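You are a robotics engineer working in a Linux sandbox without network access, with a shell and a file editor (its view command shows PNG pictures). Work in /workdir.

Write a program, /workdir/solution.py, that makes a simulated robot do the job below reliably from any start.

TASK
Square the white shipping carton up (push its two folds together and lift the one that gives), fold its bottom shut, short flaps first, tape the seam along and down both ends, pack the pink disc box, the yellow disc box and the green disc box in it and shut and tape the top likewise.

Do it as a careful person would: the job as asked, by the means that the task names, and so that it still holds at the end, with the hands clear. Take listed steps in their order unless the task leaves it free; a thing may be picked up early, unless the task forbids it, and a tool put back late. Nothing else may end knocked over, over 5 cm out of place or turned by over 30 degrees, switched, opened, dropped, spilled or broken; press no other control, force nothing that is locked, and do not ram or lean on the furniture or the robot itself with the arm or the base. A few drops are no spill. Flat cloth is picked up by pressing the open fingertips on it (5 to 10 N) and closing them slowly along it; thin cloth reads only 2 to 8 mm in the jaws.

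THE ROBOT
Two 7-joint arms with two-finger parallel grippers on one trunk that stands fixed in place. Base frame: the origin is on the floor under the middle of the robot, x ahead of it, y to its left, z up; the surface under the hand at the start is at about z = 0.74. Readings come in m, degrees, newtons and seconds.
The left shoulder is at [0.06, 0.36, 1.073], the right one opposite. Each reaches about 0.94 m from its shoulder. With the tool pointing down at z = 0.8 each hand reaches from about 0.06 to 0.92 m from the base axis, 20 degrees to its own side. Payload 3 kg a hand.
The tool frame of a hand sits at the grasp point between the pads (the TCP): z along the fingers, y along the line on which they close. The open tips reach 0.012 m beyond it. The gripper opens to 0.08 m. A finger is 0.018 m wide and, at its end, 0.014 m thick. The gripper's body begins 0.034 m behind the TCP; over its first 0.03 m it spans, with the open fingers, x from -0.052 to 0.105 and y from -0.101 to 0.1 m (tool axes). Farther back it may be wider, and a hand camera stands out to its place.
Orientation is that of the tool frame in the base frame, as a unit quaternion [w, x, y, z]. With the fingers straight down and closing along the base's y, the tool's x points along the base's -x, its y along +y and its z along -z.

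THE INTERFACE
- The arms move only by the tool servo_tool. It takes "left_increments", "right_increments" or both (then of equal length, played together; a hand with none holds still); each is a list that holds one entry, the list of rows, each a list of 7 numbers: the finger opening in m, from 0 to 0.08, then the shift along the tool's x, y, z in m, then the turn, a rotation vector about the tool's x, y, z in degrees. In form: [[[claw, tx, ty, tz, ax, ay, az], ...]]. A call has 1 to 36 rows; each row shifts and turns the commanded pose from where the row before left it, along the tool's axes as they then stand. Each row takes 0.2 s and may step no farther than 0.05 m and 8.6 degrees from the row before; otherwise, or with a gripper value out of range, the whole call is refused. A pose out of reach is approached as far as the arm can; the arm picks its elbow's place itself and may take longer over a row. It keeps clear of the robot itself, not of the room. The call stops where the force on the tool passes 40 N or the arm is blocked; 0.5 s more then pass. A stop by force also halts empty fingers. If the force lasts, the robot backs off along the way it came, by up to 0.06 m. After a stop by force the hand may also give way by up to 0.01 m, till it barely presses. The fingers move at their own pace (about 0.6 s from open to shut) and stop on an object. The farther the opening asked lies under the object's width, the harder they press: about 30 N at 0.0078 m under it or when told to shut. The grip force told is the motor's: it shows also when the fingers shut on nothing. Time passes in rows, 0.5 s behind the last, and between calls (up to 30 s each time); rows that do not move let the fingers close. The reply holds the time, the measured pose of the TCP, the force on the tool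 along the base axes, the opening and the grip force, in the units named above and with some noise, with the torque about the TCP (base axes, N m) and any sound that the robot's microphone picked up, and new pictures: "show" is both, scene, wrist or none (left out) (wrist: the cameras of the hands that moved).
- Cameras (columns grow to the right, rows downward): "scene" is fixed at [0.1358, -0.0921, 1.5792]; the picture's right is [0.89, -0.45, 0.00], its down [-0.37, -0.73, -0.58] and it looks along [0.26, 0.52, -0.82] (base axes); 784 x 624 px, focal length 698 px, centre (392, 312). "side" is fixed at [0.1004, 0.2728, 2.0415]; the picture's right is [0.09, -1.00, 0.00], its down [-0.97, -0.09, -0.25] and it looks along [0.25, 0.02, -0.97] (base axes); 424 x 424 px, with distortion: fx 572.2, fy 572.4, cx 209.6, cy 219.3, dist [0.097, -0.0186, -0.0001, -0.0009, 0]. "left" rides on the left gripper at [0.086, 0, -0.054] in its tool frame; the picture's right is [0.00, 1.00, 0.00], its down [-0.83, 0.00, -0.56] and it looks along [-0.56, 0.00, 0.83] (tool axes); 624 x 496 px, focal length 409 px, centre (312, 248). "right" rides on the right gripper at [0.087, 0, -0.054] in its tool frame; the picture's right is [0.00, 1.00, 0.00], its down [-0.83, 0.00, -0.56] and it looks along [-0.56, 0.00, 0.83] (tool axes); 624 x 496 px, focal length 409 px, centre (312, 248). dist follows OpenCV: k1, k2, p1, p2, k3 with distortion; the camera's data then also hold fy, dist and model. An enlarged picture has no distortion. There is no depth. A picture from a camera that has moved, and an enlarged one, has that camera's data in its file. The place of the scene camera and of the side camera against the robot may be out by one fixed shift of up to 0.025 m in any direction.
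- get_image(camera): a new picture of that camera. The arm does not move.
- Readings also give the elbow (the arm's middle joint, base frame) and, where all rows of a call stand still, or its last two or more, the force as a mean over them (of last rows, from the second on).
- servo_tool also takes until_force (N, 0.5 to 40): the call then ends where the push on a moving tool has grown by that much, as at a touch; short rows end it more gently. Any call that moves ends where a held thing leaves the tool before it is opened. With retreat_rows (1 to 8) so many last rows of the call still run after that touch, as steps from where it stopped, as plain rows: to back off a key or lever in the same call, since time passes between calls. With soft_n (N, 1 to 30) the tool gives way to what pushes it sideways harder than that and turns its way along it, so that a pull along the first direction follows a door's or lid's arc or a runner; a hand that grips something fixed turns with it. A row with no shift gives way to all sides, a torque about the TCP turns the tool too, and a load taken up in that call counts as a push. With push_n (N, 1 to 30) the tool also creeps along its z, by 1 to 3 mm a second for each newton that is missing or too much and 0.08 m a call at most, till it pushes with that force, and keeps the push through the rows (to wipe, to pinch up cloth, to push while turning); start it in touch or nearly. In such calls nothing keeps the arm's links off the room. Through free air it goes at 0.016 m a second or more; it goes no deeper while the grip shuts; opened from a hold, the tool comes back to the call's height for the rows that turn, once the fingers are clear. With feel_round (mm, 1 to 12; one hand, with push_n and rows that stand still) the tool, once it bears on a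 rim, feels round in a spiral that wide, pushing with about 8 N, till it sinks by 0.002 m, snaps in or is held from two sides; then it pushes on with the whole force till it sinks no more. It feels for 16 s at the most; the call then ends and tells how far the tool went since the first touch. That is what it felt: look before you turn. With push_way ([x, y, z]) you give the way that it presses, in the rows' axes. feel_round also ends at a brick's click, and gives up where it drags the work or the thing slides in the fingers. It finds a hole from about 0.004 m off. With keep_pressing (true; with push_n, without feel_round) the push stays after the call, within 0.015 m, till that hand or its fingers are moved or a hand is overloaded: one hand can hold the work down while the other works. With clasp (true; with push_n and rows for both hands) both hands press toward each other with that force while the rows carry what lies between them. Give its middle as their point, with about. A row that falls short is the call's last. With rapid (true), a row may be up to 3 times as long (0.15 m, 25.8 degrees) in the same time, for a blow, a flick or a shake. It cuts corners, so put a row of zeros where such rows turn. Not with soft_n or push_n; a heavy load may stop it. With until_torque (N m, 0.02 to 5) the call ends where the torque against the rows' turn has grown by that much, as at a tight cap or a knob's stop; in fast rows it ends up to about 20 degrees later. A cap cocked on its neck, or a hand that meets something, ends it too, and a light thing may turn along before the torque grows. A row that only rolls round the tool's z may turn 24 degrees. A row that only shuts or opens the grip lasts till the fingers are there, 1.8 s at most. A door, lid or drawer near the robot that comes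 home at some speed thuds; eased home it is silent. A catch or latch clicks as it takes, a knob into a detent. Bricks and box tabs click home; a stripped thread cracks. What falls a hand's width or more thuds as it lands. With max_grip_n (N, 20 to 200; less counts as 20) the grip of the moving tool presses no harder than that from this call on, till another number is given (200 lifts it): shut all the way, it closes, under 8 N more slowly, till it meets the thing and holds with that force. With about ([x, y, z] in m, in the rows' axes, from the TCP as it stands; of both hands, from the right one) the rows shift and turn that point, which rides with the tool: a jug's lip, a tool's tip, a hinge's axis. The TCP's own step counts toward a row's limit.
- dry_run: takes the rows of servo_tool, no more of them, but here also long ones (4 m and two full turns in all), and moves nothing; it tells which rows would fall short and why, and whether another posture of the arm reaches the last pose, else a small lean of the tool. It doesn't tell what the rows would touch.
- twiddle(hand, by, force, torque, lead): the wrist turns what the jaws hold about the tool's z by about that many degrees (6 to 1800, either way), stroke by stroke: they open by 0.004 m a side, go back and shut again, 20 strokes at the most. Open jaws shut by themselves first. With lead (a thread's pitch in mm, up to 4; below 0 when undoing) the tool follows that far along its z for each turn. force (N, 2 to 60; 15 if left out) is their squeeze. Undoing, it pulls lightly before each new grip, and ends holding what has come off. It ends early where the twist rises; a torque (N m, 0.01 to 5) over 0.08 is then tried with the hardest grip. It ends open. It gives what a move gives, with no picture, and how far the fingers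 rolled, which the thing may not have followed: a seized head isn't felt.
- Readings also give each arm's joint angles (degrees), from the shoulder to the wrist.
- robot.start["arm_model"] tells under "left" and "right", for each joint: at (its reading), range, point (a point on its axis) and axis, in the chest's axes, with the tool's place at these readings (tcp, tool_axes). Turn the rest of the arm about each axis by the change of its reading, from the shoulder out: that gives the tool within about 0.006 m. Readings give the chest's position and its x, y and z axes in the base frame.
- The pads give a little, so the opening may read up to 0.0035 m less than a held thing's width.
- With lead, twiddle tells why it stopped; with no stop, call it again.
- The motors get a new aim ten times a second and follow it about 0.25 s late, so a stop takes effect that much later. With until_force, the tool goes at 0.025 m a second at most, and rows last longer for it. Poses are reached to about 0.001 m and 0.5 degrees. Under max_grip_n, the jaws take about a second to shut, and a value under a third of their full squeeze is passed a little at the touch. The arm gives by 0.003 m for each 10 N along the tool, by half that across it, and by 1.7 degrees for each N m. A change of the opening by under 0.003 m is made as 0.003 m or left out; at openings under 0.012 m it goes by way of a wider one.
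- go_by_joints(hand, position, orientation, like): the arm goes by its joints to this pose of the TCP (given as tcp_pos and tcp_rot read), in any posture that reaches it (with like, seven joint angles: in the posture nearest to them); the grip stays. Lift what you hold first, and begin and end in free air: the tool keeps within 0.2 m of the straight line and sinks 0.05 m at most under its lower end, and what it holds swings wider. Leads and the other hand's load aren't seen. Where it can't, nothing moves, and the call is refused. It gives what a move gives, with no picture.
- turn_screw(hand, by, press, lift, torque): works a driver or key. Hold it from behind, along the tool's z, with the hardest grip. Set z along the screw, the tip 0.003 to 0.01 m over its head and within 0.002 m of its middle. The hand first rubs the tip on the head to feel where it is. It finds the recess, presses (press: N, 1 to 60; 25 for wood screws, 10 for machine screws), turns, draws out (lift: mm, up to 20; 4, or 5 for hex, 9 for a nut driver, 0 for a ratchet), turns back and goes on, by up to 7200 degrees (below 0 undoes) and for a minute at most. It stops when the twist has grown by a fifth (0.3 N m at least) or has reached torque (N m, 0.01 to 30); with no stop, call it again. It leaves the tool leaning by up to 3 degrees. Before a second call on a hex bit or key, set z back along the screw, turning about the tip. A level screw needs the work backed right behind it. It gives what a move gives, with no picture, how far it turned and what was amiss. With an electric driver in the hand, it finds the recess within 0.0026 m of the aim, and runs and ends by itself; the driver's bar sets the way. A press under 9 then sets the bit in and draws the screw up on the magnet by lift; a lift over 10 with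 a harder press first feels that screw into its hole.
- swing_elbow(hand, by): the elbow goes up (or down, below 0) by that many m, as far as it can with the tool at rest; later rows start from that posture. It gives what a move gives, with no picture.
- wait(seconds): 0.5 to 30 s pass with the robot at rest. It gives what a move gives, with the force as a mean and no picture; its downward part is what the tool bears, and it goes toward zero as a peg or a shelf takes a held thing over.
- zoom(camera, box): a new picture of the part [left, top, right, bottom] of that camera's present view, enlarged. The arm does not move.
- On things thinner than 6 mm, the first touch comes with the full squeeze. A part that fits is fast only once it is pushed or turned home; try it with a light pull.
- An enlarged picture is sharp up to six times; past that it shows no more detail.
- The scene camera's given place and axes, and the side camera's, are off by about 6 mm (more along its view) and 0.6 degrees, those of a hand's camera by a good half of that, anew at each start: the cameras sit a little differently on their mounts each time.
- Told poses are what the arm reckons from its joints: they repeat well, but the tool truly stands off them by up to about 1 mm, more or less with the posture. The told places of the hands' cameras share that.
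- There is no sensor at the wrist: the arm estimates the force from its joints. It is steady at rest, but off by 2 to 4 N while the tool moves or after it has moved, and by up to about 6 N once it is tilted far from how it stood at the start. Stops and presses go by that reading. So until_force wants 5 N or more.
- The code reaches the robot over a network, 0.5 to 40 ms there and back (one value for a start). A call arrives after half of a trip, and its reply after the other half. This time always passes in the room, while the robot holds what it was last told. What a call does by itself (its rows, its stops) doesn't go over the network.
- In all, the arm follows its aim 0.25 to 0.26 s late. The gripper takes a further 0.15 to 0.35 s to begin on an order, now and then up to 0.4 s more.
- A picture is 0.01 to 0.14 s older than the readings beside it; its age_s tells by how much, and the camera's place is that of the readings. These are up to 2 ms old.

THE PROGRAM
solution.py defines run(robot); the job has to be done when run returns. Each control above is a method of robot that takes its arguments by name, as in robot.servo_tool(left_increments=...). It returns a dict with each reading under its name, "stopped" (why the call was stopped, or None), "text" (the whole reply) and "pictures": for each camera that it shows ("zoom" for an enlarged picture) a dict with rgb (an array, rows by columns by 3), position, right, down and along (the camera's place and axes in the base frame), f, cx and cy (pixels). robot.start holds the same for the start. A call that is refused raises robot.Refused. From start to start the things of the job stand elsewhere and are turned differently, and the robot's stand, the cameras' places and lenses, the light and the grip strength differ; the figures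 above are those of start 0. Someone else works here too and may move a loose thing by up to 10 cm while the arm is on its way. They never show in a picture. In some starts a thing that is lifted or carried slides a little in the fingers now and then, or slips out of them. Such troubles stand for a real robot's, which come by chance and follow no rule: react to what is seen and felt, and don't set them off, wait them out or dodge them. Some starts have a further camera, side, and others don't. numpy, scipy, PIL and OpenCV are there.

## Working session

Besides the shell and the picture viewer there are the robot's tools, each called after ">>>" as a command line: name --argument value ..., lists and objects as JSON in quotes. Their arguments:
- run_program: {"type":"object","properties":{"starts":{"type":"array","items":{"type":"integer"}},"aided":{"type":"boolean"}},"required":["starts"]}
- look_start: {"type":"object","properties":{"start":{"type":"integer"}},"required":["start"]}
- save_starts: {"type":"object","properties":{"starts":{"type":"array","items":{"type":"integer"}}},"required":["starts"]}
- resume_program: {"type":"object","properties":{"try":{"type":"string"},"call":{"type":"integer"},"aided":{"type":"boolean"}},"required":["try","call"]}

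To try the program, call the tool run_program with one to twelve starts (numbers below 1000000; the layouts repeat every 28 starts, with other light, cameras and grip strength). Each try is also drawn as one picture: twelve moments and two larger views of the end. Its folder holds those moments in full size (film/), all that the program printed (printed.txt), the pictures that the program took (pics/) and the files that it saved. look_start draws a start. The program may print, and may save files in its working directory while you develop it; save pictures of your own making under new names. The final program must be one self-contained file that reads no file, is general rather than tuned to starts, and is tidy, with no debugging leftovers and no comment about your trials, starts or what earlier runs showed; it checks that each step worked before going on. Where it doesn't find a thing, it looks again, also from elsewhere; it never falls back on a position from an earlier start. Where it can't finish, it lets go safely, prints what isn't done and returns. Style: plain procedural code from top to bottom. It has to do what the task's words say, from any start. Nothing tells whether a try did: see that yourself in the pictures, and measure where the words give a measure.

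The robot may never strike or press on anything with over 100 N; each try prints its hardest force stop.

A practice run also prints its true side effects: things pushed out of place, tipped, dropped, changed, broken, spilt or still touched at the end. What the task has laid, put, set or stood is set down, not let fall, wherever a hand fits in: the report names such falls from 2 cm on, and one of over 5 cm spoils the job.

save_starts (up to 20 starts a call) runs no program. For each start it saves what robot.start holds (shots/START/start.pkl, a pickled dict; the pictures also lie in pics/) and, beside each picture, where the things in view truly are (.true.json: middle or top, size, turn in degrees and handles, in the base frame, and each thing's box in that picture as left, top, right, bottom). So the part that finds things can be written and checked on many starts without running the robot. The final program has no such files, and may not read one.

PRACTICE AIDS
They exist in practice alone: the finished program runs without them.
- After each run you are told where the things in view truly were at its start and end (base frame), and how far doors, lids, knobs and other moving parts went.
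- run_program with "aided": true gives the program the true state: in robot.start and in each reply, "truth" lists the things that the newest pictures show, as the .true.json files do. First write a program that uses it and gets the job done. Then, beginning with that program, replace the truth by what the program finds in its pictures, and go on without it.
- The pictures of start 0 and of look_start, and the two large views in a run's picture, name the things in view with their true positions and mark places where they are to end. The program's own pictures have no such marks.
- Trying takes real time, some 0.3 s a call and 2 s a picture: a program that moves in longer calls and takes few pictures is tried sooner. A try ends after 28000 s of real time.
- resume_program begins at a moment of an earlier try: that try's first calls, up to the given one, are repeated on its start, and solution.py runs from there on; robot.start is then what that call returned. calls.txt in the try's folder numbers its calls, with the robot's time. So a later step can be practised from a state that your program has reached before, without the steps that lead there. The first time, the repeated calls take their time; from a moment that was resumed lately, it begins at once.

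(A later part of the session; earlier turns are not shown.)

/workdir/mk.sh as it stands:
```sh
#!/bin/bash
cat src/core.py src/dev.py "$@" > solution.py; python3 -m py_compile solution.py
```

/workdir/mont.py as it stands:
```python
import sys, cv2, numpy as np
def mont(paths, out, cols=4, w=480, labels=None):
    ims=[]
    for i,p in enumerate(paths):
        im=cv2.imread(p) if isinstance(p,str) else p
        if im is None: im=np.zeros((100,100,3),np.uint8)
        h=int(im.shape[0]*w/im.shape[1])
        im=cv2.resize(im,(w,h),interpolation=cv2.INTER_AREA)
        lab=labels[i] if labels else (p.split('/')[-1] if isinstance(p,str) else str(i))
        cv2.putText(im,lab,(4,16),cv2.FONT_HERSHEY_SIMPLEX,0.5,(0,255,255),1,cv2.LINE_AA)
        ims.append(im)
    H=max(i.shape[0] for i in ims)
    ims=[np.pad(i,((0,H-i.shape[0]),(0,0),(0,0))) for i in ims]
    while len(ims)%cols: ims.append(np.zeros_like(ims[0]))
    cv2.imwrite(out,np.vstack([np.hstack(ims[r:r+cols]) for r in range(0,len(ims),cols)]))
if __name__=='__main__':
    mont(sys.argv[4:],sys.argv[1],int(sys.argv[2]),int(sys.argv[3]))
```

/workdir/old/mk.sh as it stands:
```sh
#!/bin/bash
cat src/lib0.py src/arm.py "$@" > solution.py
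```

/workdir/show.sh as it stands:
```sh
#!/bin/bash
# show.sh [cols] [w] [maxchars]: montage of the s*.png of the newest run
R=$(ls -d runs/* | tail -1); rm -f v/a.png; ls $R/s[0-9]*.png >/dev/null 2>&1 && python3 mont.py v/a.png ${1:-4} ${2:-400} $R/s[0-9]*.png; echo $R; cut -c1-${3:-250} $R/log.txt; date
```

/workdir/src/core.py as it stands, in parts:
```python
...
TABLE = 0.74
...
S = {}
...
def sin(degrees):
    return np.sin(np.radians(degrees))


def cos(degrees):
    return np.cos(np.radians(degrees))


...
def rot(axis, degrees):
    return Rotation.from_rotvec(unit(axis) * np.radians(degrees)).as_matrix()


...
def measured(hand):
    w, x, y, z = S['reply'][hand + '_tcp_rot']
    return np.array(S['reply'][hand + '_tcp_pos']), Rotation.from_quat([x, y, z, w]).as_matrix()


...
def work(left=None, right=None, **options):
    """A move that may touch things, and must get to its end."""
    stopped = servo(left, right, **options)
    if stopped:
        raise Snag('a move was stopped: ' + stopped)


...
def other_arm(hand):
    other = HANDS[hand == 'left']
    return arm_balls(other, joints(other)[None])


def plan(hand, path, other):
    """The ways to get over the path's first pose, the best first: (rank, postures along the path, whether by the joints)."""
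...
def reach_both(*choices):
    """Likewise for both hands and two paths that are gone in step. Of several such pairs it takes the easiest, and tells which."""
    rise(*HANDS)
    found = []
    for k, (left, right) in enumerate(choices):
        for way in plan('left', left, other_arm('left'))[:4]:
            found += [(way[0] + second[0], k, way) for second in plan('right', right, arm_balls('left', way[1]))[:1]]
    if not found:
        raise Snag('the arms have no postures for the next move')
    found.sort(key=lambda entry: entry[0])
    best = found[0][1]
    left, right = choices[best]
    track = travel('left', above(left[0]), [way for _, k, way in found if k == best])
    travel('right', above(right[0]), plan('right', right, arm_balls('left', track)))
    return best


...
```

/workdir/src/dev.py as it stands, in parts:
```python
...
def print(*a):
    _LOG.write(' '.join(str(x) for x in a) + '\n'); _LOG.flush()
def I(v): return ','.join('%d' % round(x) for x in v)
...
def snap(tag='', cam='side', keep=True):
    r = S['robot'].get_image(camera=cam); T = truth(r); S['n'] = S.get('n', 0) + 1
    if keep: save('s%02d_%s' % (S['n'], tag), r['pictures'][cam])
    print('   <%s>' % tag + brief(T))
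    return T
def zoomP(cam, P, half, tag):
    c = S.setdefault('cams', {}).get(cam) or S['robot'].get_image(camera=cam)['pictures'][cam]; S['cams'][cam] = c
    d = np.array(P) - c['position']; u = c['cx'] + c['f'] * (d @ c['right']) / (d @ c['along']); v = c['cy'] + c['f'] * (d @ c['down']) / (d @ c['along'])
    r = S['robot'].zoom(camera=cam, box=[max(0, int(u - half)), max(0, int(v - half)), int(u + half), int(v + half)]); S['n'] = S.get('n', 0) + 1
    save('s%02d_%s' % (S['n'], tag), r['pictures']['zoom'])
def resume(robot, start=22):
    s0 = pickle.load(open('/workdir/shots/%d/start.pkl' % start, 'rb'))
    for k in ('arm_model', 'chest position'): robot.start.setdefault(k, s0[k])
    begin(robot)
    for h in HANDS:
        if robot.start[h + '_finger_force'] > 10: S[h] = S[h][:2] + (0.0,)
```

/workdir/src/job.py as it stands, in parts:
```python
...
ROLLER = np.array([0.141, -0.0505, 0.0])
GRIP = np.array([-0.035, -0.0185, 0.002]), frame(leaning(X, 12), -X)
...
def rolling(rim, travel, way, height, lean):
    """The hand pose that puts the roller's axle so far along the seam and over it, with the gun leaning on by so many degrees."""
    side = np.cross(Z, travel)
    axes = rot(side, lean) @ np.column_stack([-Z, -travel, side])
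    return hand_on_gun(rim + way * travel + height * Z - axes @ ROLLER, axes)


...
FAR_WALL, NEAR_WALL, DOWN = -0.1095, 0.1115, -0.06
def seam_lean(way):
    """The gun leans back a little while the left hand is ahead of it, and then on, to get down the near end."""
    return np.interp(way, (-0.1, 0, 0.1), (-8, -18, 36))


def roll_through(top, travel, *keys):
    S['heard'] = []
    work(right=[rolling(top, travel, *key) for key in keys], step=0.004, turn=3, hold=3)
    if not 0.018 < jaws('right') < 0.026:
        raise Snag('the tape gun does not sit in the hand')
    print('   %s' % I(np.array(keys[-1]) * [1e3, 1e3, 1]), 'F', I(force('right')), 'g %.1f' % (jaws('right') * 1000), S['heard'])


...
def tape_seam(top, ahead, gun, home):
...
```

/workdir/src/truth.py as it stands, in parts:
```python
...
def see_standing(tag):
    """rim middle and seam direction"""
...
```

View /workdir/v/a.png

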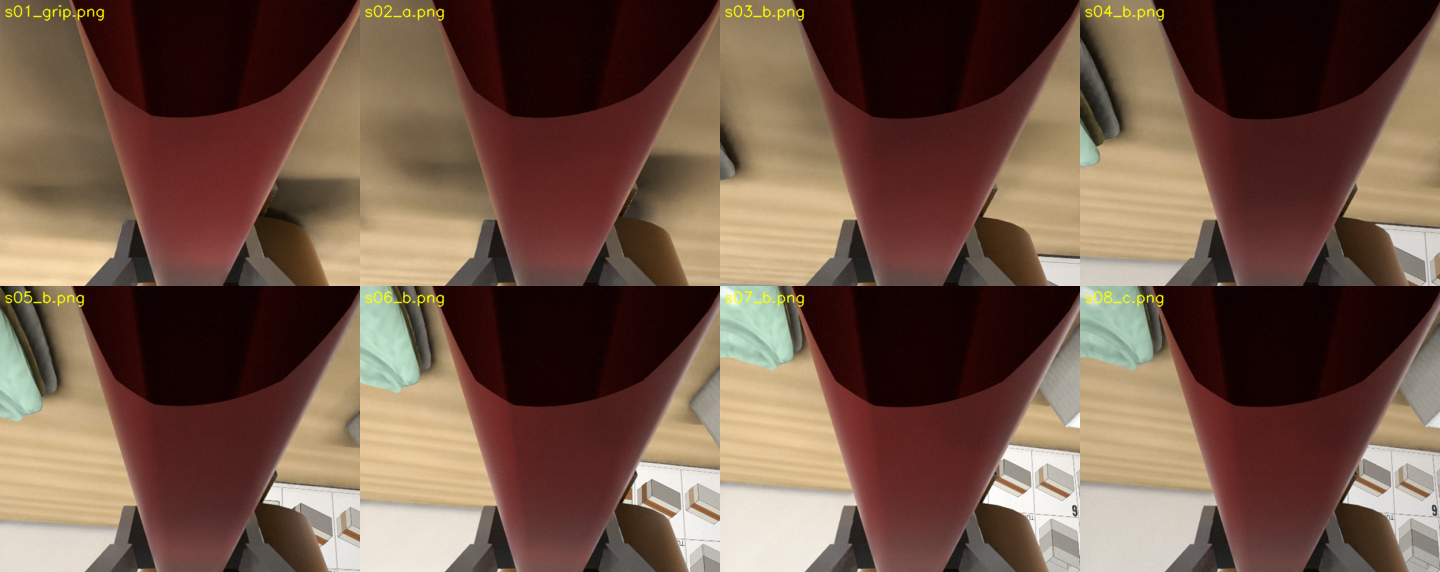

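```bash
cd /workdir; python3 - <<'EOF'
s=open('src/core.py').read()
s=s.replace("""        for way in plan('left', left, other_arm('left'))[:4]:""","""        leaving = np.vstack([other_arm('left')] + [other_arm('left') - 5 * Y] * len(left))
        for way in plan('left', left, leaving)[:4]:""")
open('src/core.py','w').write(s)
EOF
cat > src/x1.py <<'EOF'
def run(robot):
    resume(robot); S['plans']=2; S['watch']=('C',); S['quiet']=1
    S['place']=np.array([0.56,0.12,TABLE])
    rim,ahead=see_standing('long2')
    gun=np.array([0.59,-0.187,0.769]),rot(Z,10)
    tape_seam(rim+0.0015*Z,ahead,gun,gun)
    see_standing('taped2'); snap('end','left'); snap('end','scene'); snap('end','side')
EOF
./mk.sh src/job.py src/truth.py src/x1.py; sed -n 279,283p runs/047_start22/calls.txt
```

```text
279 681.8 s servo_tool
280 683.7 s servo_tool
281 685.8 s servo_tool
282 685.8 s get_image
283 685.8 s get_image
```

>>> resume_program --try "047_start22" --call 281 --aided true

```text
start 22: the program ran to its end; ended at 833 s after 66 calls; force stops 0; side effects: none; picture: runs/050_start22/film.png
truly, at the start (base frame, m): white shipping carton middle [0.57, 0.19, 0.741], turned -90.0 degrees; disc box middle [0.439, 0.422, 0.778], turned 115.0 degrees; white shipping carton inside top [0.525, 0.19, 0.813], turned -90.0 degrees; disc box middle [0.542, 0.429, 0.778], turned 42.0 degrees; disc box middle [0.754, 0.37, 0.778], turned 150.0 degrees; white shipping carton back bottom flap middle [0.485, 0.05, 0.75], turned to 0.0 degrees (shut 90.0, open 0.0); white shipping carton right bottom flap middle [0.488, 0.02, 0.744], turned to -0.0 degrees (shut 90.0, open 0.0); white shipping carton back wall middle [0.57, 0.05, 0.75], turned to 178.0 degrees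 (shut 90.0, open 0.0); white shipping carton right wall middle [0.57, 0.02, 0.744], turned to 2.0 degrees (shut 90.0, open 0.0); white shipping carton back top flap middle [0.655, 0.05, 0.75], turned to 0.0 degrees (shut 90.0, open 0.0); white shipping carton right top flap middle [0.652, 0.02, 0.744], turned to -0.0 degrees (shut 90.0, open 0.0); red tape gun middle [0.589, -0.186, 0.769], turned 10.0 degrees; white shipping carton front bottom flap middle [0.485, 0.19, 0.741], turned to 0.0 degrees (shut 90.0, open 0.0); white shipping carton left bottom flap middle [0.488, 0.22, 0.747], turned to 0.0 degrees (shut 90.0, open 0.0); white shipping carton left wall middle [0.57, 0.22, 0.747], turned to 2.0 degrees (shut 90.0, open 0.0); white shipping carton front top flap middle [0.655, 0.19, 0.741], turned to 0.0 degrees (shut 90.0, open 0.0)
truly, at the end (base frame, m): white shipping carton middle [0.558, 0.18, 0.791], turned 1.0 degrees; white shipping carton back top flap middle [0.562, 0.072, 0.841], turned to 90.1 degrees (shut 90.0, open 0.0); white shipping carton left top flap middle [0.494, 0.108, 0.838], turned to 89.9 degrees (shut 90.0, open 0.0); white shipping carton front top flap middle [0.559, 0.145, 0.841], turned to 90.2 degrees (shut 90.0, open 0.0); white shipping carton right top flap middle [0.626, 0.109, 0.838], turned to 89.9 degrees (shut 90.0, open 0.0); white shipping carton back wall middle [0.562, 0.037, 0.791], turned to 90.7 degrees (shut 90.0, open 0.0); white shipping carton left wall middle [0.459, 0.107, 0.791], turned to 89.3 degrees (shut 90.0, open 0.0)
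truly, parts that move: white shipping carton back bottom flap turns from 90 (shut) to 0 (open) degrees: 0 at the start, 0 to 90 on the way, 90 at the end; white shipping carton right bottom flap turns from 90 (shut) to 0 (open) degrees: -0 at the start, -0 to 89.7 on the way, 89.7 at the end; white shipping carton back wall turns from 90 (shut) to 0 (open) degrees: 178 at the start, 90.7 to 178 on the way, 90.7 at the end; white shipping carton right wall turns from 90 (shut) to 0 (open) degrees: 2 at the start, 2 to 89.3 on the way, 89.3 at the end; white shipping carton back top flap turns from 90 (shut) to 0 (open) degrees: 0 at the start, -58.4 to 90.3 on the way, 90.1 at the end; white shipping carton right top flap turns from 90 (shut) to 0 (open) degrees: -0 at the start, -0 to 101.6 on the way, 89.9 at the end; white shipping carton front bottom flap turns from 90 (shut) to 0 (open) degrees: 0 at the start, 0 to 90 on the way, 90 at the end; white shipping carton left bottom flap turns from 90 (shut) to 0 (open) degrees: 0 at the start, 0 to 89.7 on the way, 89.7 at the end
```

```bash
cd /workdir; ./show.sh 3 560 | grep -v "^   -\?1[12][0-9],-[68]"
```

```text
runs/050_start22
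   <long2> btf=46 ftf=46 ltf=87 rtf=87 lw=89 | C 558,180,791 yaw 1 tilt 90
   reach left rank 3.9 J 67,-12,-34,126,-8,64,38 -> 53,31,-43,124,82,59,-135 
   reach right rank 1.1 s -1,-12,17,131,3,48,5 -> -13,21,58,139,129,47,-20 
   -110,-3,-8 F 3,-2,-6 g 21.8 ['rip']
   -100,10,-8 F 1,-2,-2 g 21.8 []
   -85,10,-10 F 1,-2,0 g 21.8 ['snap', 'rip']
   -60,9,-12 F 0,-2,-1 g 21.8 ['rip']
   -30,8,-15 F 0,-2,1 g 21.8 ['rip']
   0,8,-18 F 1,-2,3 g 21.8 ['rip']
   30,8,-2 F 1,-1,3 g 22.1 ['rip']
   60,8,14 F 2,-2,3 g 21.8 ['rip', 'rip']
   100,8,36 F 1,-2,1 g 22.1 ['rip', 'rip']
   124,3,50 F 1,-2,-4 g 21.8 []
[over] t=813.1 | R p=559,-211,1020 e=0,1,-1 F=0,1,-3 g=21.8 q=-19,-7,36,137,5,37,4
     !! t=820.7 stopped in row 7 (right hand): the force on the tool changed by as much as was asked; the commanded pose now lies on the row's lin
[down] t=820.7 | R p=558,-211,771 e=0,0,0 F=0,1,-3 g=21.8
   reach left rank 0.7 J -10,-30,17,128,10,80,-51 -> -10,-30,17,128,10,80,-51 
   <taped2> btf=90 ltf=90 ftf=90 rtf=90 lw=89 | C 558,180,791 yaw 1 tilt 90
   <end> btf=90 ltf=90 ftf=90 rtf=90 lw=89 | C 558,180,791 yaw 1 tilt 90
   <end> btf=90 ltf=90 ftf=90 rtf=90 lw=89 | C 558,180,791 yaw 1 tilt 90
   <end> btf=90 ltf=90 ftf=90 rtf=90 lw=89 | C 558,180,791 yaw 1 tilt 90
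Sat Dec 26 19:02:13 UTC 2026
```

View /workdir/v/a.png

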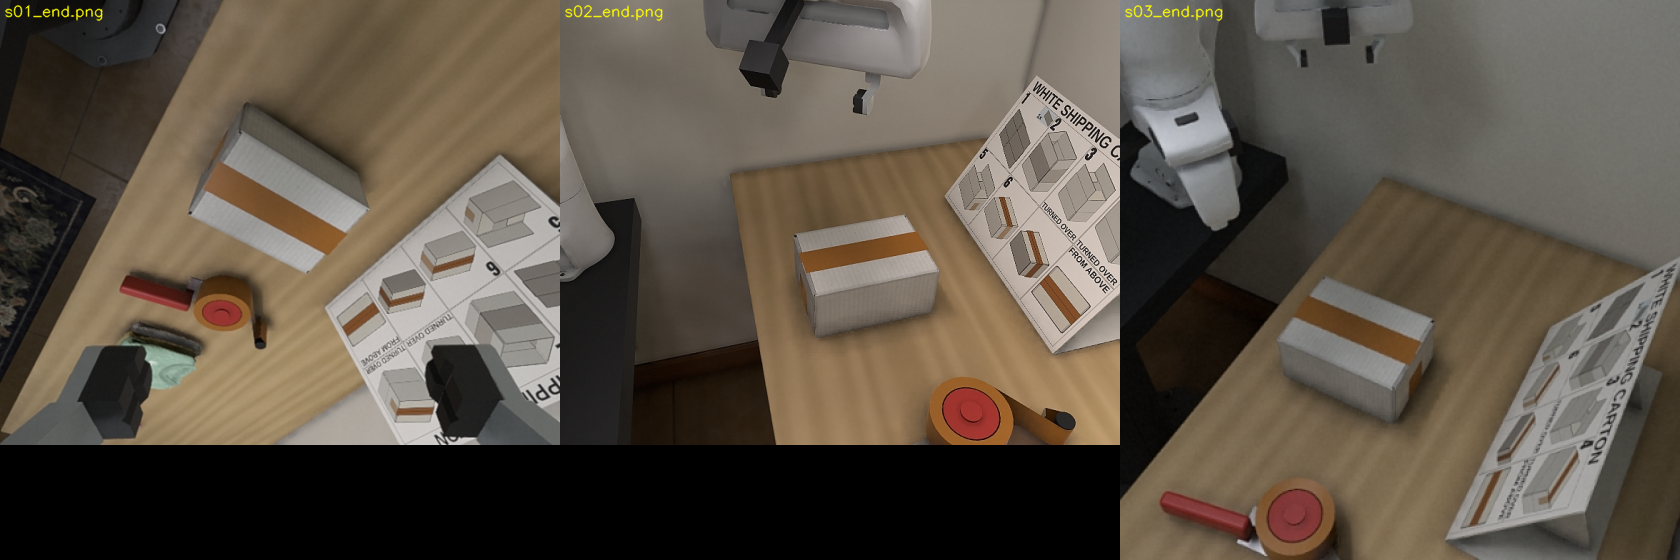

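```bash
cd /workdir; head -16 runs/050_start22/log.txt | tail -13;  grep "^   1[12][0-9],-[68]" runs/050_start22/log.txt | tail -8; python3 - <<'EOF'
import cv2,numpy as np,pickle
a=cv2.imread('runs/050_start22/s03_end.png'); h,w=a.shape[:2]; print(a.shape)
s=w/560
a=a[int(290*s):int(440*s),int(230*s):int(380*s)]
b=cv2.imread('runs/042_start22/s08_up.png'); s=w/520
b=b[int(240*s):int(390*s),int(190*s):int(340*s)]
cv2.imwrite('v/a.png',np.hstack([cv2.resize(x,(600,600),interpolation=cv2.INTER_CUBIC) for x in (a,b)]))
EOF
```

```text
   -122,-60,-8 F 1,-2,-6 g 21.8 []
   -120,-60,-8 F 0,-2,-6 g 21.8 []
   -119,-60,-8 F 0,-3,-6 g 21.8 []
   -118,-60,-8 F 1,-3,-6 g 21.8 []
   -116,-60,-8 F 1,-3,-6 g 21.8 []
   -114,-60,-8 F 2,-4,-6 g 21.8 []
   -113,-60,-8 F 3,-4,-6 g 21.8 []
   -111,-60,-8 F 4,-4,-6 g 21.8 []
   -110,-60,-8 F 5,-3,-6 g 21.8 []
   -110,-3,-8 F 3,-2,-6 g 21.8 ['rip']
   -100,10,-8 F 1,-2,-2 g 21.8 []
   -85,10,-10 F 1,-2,0 g 21.8 ['snap', 'rip']
   -60,9,-12 F 0,-2,-1 g 21.8 ['rip']
   120,-8,56 F 1,-2,-5 g 21.8 []
   118,-8,56 F 1,-3,-6 g 21.8 []
   116,-8,56 F 0,-2,-6 g 21.8 []
   115,-8,56 F -2,-2,-6 g 21.8 []
   114,-60,56 F -1,-1,-5 g 21.8 []
   115,-60,48 F -1,0,-7 g 21.8 []
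   115,-60,44 F -2,0,-6 g 21.8 []
   115,-60,40 F -2,-2,-6 g 21.8 ['snap']
(424, 424, 3)
```

View /workdir/v/a.png

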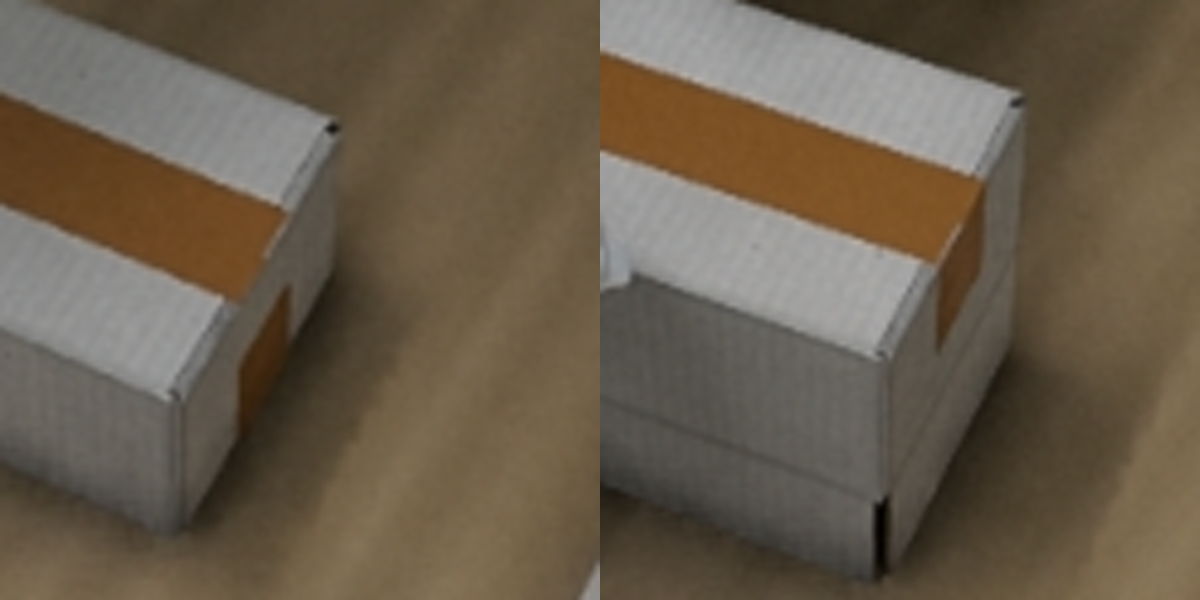

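```bash
cd /workdir; sed -n 285,312p runs/050_start22/calls.txt | awk '{printf "%s:%s ",$1,$2}'; cat > src/x1.py <<'EOF'
def run(robot):
    resume(robot); S['plans']=2; S['watch']=('C',); S['quiet']=1
    rim,ahead=see_standing('long2'); top=rim+0.0015*Z; t=-ahead
    p,R=measured('right'); Rg=R@GRIP[1].T; ax=p+Rg@(ROLLER-GRIP[0]); print('roller',I(np.array([(ax-top)@t,ax[2]-top[2]])*1000))
    S['right']=rolling(top,t,-0.122,DOWN,-8); far=top+0.1*ahead-0.04*Z
    for a in (-0.116,-0.112,-0.110,-0.108,-0.106): roll_through(top,t,(a,DOWN,-8))
    for z in (-0.05,-0.04,-0.03,-0.02,-0.01,-0.003): roll_through(top,t,(-0.1065,z,-8))
    zoomP('side',far,50,'up')
    for b in (30,60,90): roll_through(top,t,(-0.1-0.0065*cos(b),0.012*sin(b)-0.003,-8))
    zoomP('side',far,50,'corner')
    for a in (-0.09,-0.08,-0.06,-0.03): roll_through(top,t,(a,0.009,seam_lean(a)))
    zoomP('side',far,50,'on')
EOF
./mk.sh src/job.py src/truth.py src/x1.py
```

```text
285:689.6 286:690.9 287:692.8 288:694.3 289:697.6 290:699.5 291:701.0 292:703.0 293:704.4 294:709.1 295:716.2 296:721.7 297:723.0 298:724.4 299:725.7 300:727.0 301:728.3 302:729.6 303:730.9 304:732.2 305:733.6 306:737.7 307:740.0 308:741.7 309:743.8 310:746.2 311:748.5 312:755.0 
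```

>>> resume_program --try "050_start22" --call 297 --aided true

```text
start 22: the program ran to its end; ended at 752 s after 25 calls; force stops 0; side effects: order back top is still touched; order front top is still touched; tape gun is still touched; picture: runs/051_start22/film.png
truly, at the start (base frame, m): white shipping carton middle [0.57, 0.19, 0.741], turned -90.0 degrees; disc box middle [0.439, 0.422, 0.778], turned 115.0 degrees; white shipping carton inside top [0.525, 0.19, 0.813], turned -90.0 degrees; disc box middle [0.542, 0.429, 0.778], turned 42.0 degrees; disc box middle [0.754, 0.37, 0.778], turned 150.0 degrees; white shipping carton back bottom flap middle [0.485, 0.05, 0.75], turned to 0.0 degrees (shut 90.0, open 0.0); white shipping carton right bottom flap middle [0.488, 0.02, 0.744], turned to -0.0 degrees (shut 90.0, open 0.0); white shipping carton back wall middle [0.57, 0.05, 0.75], turned to 178.0 degrees (shut 90.0, open 0.0); white shipping carton right wall middle [0.57, 0.02, 0.744], turned to 2.0 degrees (shut 90.0, open 0.0); white shipping carton back top flap middle [0.655, 0.05, 0.75], turned to 0.0 degrees (shut 90.0, open 0.0); white shipping carton right top flap middle [0.652, 0.02, 0.744], turned to -0.0 degrees (shut 90.0, open 0.0); red tape gun middle [0.589, -0.186, 0.769], turned 10.0 degrees; white shipping carton front bottom flap middle [0.485, 0.19, 0.741], turned to 0.0 degrees (shut 90.0, open 0.0); white shipping carton left bottom flap middle [0.488, 0.22, 0.747], turned to 0.0 degrees (shut 90.0, open 0.0); white shipping carton left wall middle [0.57, 0.22, 0.747], turned to 2.0 degrees (shut 90.0, open 0.0); white shipping carton front top flap middle [0.655, 0.19, 0.741], turned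 to 0.0 degrees (shut 90.0, open 0.0)
truly, at the end (base frame, m): white shipping carton middle [0.558, 0.18, 0.791], turned 1.0 degrees; disc box middle [0.607, 0.077, 0.784], turned 0.0 degrees; white shipping carton left top flap middle [0.494, 0.108, 0.838], turned to 90.0 degrees (shut 90.0, open 0.0); red tape gun middle [0.674, 0.112, 0.977], turned -179.0 degrees; white shipping carton left wall middle [0.458, 0.107, 0.791], turned to 89.3 degrees (shut 90.0, open 0.0); white shipping carton back top flap middle [0.561, 0.072, 0.841], turned to 90.3 degrees (shut 90.0, open 0.0); white shipping carton front top flap middle [0.559, 0.145, 0.841], turned to 90.3 degrees (shut 90.0, open 0.0); white shipping carton back wall middle [0.562, 0.037, 0.791], turned to 90.7 degrees (shut 90.0, open 0.0); white shipping carton right top flap middle [0.626, 0.109, 0.838], turned to 90.0 degrees (shut 90.0, open 0.0); white shipping carton right wall middle [0.661, 0.11, 0.791], turned to 89.3 degrees (shut 90.0, open 0.0); leaflet middle [0.909, 0.12, 0.873], turned -90.0 degrees
truly, parts that move: white shipping carton back bottom flap turns from 90 (shut) to 0 (open) degrees: 0 at the start, 0 to 0 on the way, 0 at the end; white shipping carton right bottom flap turns from 90 (shut) to 0 (open) degrees: -0 at the start, -0 to -0 on the way, -0 at the end; white shipping carton back wall turns from 90 (shut) to 0 (open) degrees: 178 at the start, 90.7 to 178 on the way, 90.7 at the end; white shipping carton right wall turns from 90 (shut) to 0 (open) degrees: 2 at the start, 2 to 89.3 on the way, 89.3 at the end; white shipping carton back top flap turns from 90 (shut) to 0 (open) degrees: 0 at the start, 0 to 90.3 on the way, 90.3 at the end; white shipping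 carton right top flap turns from 90 (shut) to 0 (open) degrees: -0 at the start, -0 to 90 on the way, 90 at the end; white shipping carton front bottom flap turns from 90 (shut) to 0 (open) degrees: 0 at the start, 0 to 90 on the way, 90 at the end; white shipping carton left bottom flap turns from 90 (shut) to 0 (open) degrees: 0 at the start, 0 to 0 on the way, 0 at the end
```

```bash
cd /workdir; ./show.sh 3 500
```

```text
runs/051_start22
   <long2> ltf=90 btf=90 ftf=90 fbf=90 rtf=90 rw=89 | C 558,180,791 yaw 1 tilt 90
roller -123,-60
   -116,-60,-8 F 0,-2,-6 g 21.8 []
   -112,-60,-8 F 3,-2,-5 g 21.8 []
   -110,-60,-8 F 4,-2,-5 g 21.8 []
   -108,-60,-8 F 5,-2,-5 g 21.8 ['rip']
   -106,-60,-8 F 5,-3,-6 g 22.1 []
   -106,-50,-8 F 5,-2,-6 g 22.1 []
   -106,-40,-8 F 5,-2,-7 g 22.1 ['snap', 'rip']
   -106,-30,-8 F 4,-2,-6 g 22.1 ['rip']
   -106,-20,-8 F 4,-2,-6 g 22.1 []
   -106,-10,-8 F 5,-1,-6 g 22.1 ['rip']
   -106,-3,-8 F 4,-1,-4 g 22.1 []
   -106,3,-8 F 4,-1,-2 g 22.1 ['rip']
   -103,7,-8 F 3,-2,-3 g 22.1 []
   -100,9,-8 F 3,-2,-1 g 22.1 []
   -90,9,-9 F -1,-2,1 g 21.8 []
   -80,9,-10 F 0,-2,3 g 21.8 ['rip']
   -60,9,-12 F 0,-2,3 g 21.8 ['rip']
   -30,9,-15 F 0,-1,1 g 21.8 ['rip']
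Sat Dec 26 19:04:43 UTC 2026
```

View /workdir/v/a.png

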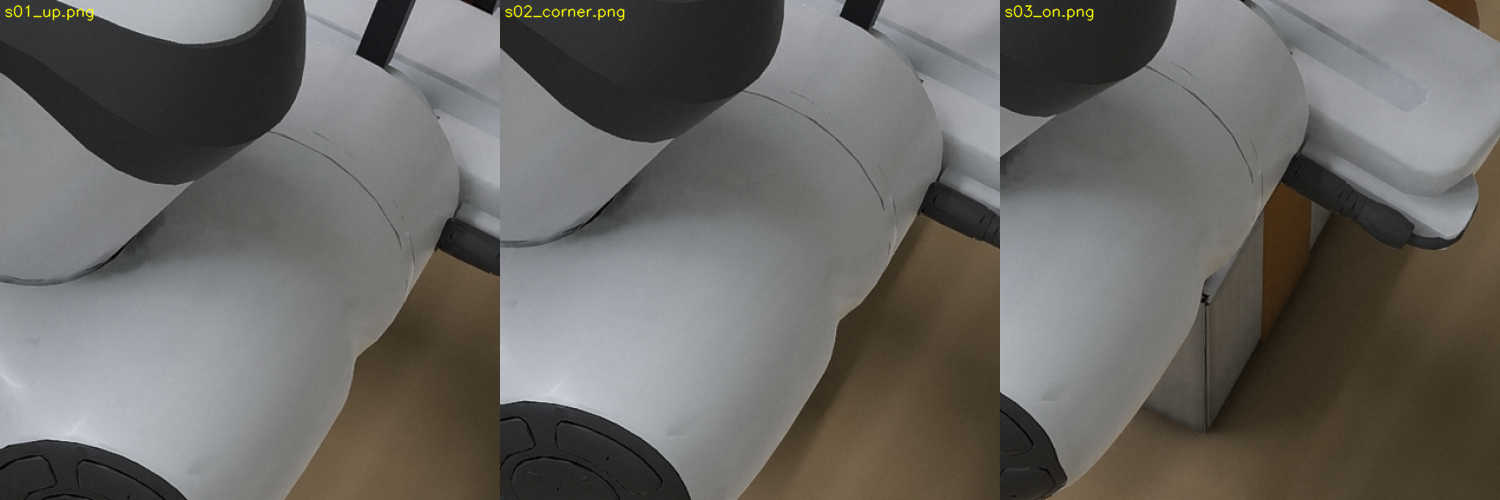

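```bash
cd /workdir; cat > src/x1.py <<'EOF'
def run(robot):
    resume(robot); S['plans']=2; S['watch']=('C',); S['quiet']=1
    rim,ahead=see_standing('long2'); top=rim+0.0015*Z; t=-ahead
    S['right']=rolling(top,t,-0.122,DOWN,-8); top=top+0.046*np.cross(ahead,Z)
    roll_through(top,t,(-0.122,DOWN,-8))
    for a in (-0.116,-0.112,-0.110,-0.108,-0.106): roll_through(top,t,(a,DOWN,-8))
    for z in (-0.05,-0.04,-0.03,-0.02,-0.01,-0.003): roll_through(top,t,(-0.1065,z,-8))
    for b in (30,60,90): roll_through(top,t,(-0.1-0.0065*cos(b),0.012*sin(b)-0.003,-8))
    for a in (-0.09,-0.08,-0.06): roll_through(top,t,(a,0.009,seam_lean(a)))
    for k in (-25,-35,-45,-55):
        roll_through(top,t,(-0.06,0.009,k))
        if 'snap' in S['heard']: break
    work(right=[rolling(top,t,-0.06,0.06,k),rolling(top-0.2*Y,t,0,0.06,0)],step=0.02,turn=4)
    zoomP('side',top+0.1*ahead-0.04*Z,50,'on')
EOF
./mk.sh src/job.py src/truth.py src/x1.py
```

```text
(no output)
```

>>> resume_program --try "050_start22" --call 297 --aided true

```text
start 22: the program ran to its end; ended at 768 s after 28 calls; force stops 0; side effects: order back top is still touched; order front top is still touched; tape gun is still touched; picture: runs/052_start22/film.png
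truly, at the start (base frame, m): white shipping carton middle [0.57, 0.19, 0.741], turned -90.0 degrees; disc box middle [0.439, 0.422, 0.778], turned 115.0 degrees; white shipping carton inside top [0.525, 0.19, 0.813], turned -90.0 degrees; disc box middle [0.542, 0.429, 0.778], turned 42.0 degrees; disc box middle [0.754, 0.37, 0.778], turned 150.0 degrees; white shipping carton back bottom flap middle [0.485, 0.05, 0.75], turned to 0.0 degrees (shut 90.0, open 0.0); white shipping carton right bottom flap middle [0.488, 0.02, 0.744], turned to -0.0 degrees (shut 90.0, open 0.0); white shipping carton back wall middle [0.57, 0.05, 0.75], turned to 178.0 degrees (shut 90.0, open 0.0); white shipping carton right wall middle [0.57, 0.02, 0.744], turned to 2.0 degrees (shut 90.0, open 0.0); white shipping carton back top flap middle [0.655, 0.05, 0.75], turned to 0.0 degrees (shut 90.0, open 0.0); white shipping carton right top flap middle [0.652, 0.02, 0.744], turned to -0.0 degrees (shut 90.0, open 0.0); red tape gun middle [0.589, -0.186, 0.769], turned 10.0 degrees; white shipping carton front bottom flap middle [0.485, 0.19, 0.741], turned to 0.0 degrees (shut 90.0, open 0.0); white shipping carton left bottom flap middle [0.488, 0.22, 0.747], turned to 0.0 degrees (shut 90.0, open 0.0); white shipping carton left wall middle [0.57, 0.22, 0.747], turned to 2.0 degrees (shut 90.0, open 0.0); white shipping carton front top flap middle [0.655, 0.19, 0.741], turned to 0.0 degrees (shut 90.0, open 0.0)
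truly, at the end (base frame, m): white shipping carton middle [0.558, 0.18, 0.791], turned 1.0 degrees; white shipping carton left top flap middle [0.494, 0.108, 0.838], turned to 89.7 degrees (shut 90.0, open 0.0); red tape gun middle [0.597, -0.135, 1.041], turned 7.0 degrees; white shipping carton left wall middle [0.458, 0.107, 0.791], turned to 89.3 degrees (shut 90.0, open 0.0); white shipping carton back top flap middle [0.561, 0.072, 0.841], turned to 90.0 degrees (shut 90.0, open 0.0); white shipping carton front top flap middle [0.559, 0.144, 0.841], turned to 90.0 degrees (shut 90.0, open 0.0); white shipping carton back wall middle [0.561, 0.037, 0.791], turned to 90.7 degrees (shut 90.0, open 0.0); white shipping carton back bottom flap middle [0.561, 0.072, 0.741], turned to 90.0 degrees (shut 90.0, open 0.0); white shipping carton right top flap middle [0.626, 0.109, 0.838], turned to 89.7 degrees (shut 90.0, open 0.0); white shipping carton right wall middle [0.661, 0.11, 0.791], turned to 89.3 degrees (shut 90.0, open 0.0); leaflet middle [0.909, 0.12, 0.873], turned -90.0 degrees
truly, parts that move: white shipping carton back bottom flap turns from 90 (shut) to 0 (open) degrees: 0 at the start, 0 to 90 on the way, 90 at the end; white shipping carton right bottom flap turns from 90 (shut) to 0 (open) degrees: -0 at the start, -0 to -0 on the way, -0 at the end; white shipping carton back wall turns from 90 (shut) to 0 (open) degrees: 178 at the start, 90.7 to 178 on the way, 90.7 at the end; white shipping carton right wall turns from 90 (shut) to 0 (open) degrees: 2 at the start, 2 to 89.3 on the way, 89.3 at the end; white shipping carton back top flap turns from 90 (shut) to 0 (open) degrees: 0 at the start, 0 to 90.3 on the way, 90 at the end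; white shipping carton right top flap turns from 90 (shut) to 0 (open) degrees: -0 at the start, -0 to 90 on the way, 89.7 at the end; white shipping carton front bottom flap turns from 90 (shut) to 0 (open) degrees: 0 at the start, 0 to 0 on the way, 0 at the end; white shipping carton left bottom flap turns from 90 (shut) to 0 (open) degrees: 0 at the start, 0 to 0 on the way, 0 at the end
```

```bash
cd /workdir; ./show.sh 1 450
```

```text
runs/052_start22
   <long2> ltf=90 btf=90 ftf=90 rtf=90 rw=89 | C 558,180,791 yaw 1 tilt 90
   -122,-60,-8 F 0,-1,-5 g 21.8 []
   -116,-60,-8 F 0,-3,-4 g 21.8 []
   -112,-60,-8 F 3,-4,-5 g 21.8 []
   -110,-60,-8 F 5,-4,-5 g 21.8 []
   -108,-60,-8 F 6,-4,-5 g 22.1 []
   -106,-60,-8 F 7,-4,-5 g 22.1 []
   -106,-50,-8 F 4,-4,-6 g 22.1 []
   -106,-40,-8 F 6,-3,-6 g 22.1 []
   -106,-30,-8 F 5,-1,-5 g 22.1 []
   -106,-20,-8 F 4,-1,-5 g 22.1 []
   -106,-10,-8 F 5,-1,-6 g 22.1 []
   -106,-3,-8 F 5,-1,-6 g 22.1 []
   -106,3,-8 F 5,-2,-3 g 22.1 []
   -103,7,-8 F 2,-3,-5 g 22.1 []
   -100,9,-8 F 3,-2,-2 g 22.1 []
   -90,9,-9 F 0,-2,2 g 21.8 []
   -80,9,-10 F 1,-2,3 g 21.8 []
   -60,9,-12 F 1,-2,4 g 21.8 []
   -60,9,-25 F 1,-2,0 g 21.8 []
   -60,9,-35 F 0,-3,-2 g 21.8 []
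   -60,9,-45 F 1,-3,-2 g 21.8 []
     !! t=763.5 right hand out of reach, approached as far as the arm can: row 7 (row 7: joint 7 at its end (1 is at the shoulder); short by 0.006
   -60,9,-55 F 1,-4,-2 g 22.1 []
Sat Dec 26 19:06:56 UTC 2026
```

View /workdir/v/a.png

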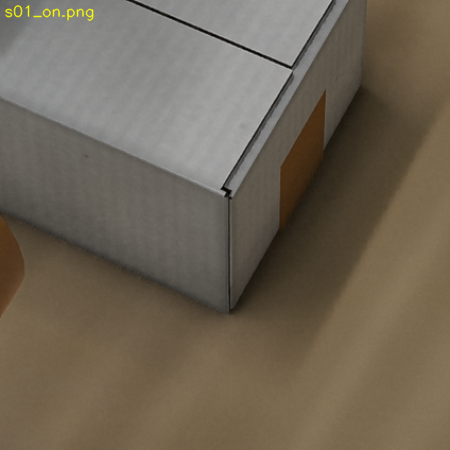

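```bash
cd /workdir; ls; ls src; wc -l src/*.py; cat mk.sh show.sh
```

```text
__pycache__
geo.py
kin.py
lay.py
mk.sh
mont.py
off.py
old
ortho.py
pics
runs
shots
show.sh
solution.py
src
start0
t1.py
t2.py
v
core.py
dev.py
job.py
truth.py
x1.py
  382 src/core.py
   55 src/dev.py
  328 src/job.py
   31 src/truth.py
   14 src/x1.py
  810 total
#!/bin/bash
cat src/core.py src/dev.py "$@" > solution.py; python3 -m py_compile solution.py
#!/bin/bash
# show.sh [cols] [w] [maxchars]: montage of the s*.png of the newest run
R=$(ls -d runs/* | tail -1); rm -f v/a.png; ls $R/s[0-9]*.png >/dev/null 2>&1 && python3 mont.py v/a.png ${1:-4} ${2:-400} $R/s[0-9]*.png; echo $R; cut -c1-${3:-250} $R/log.txt; date
```

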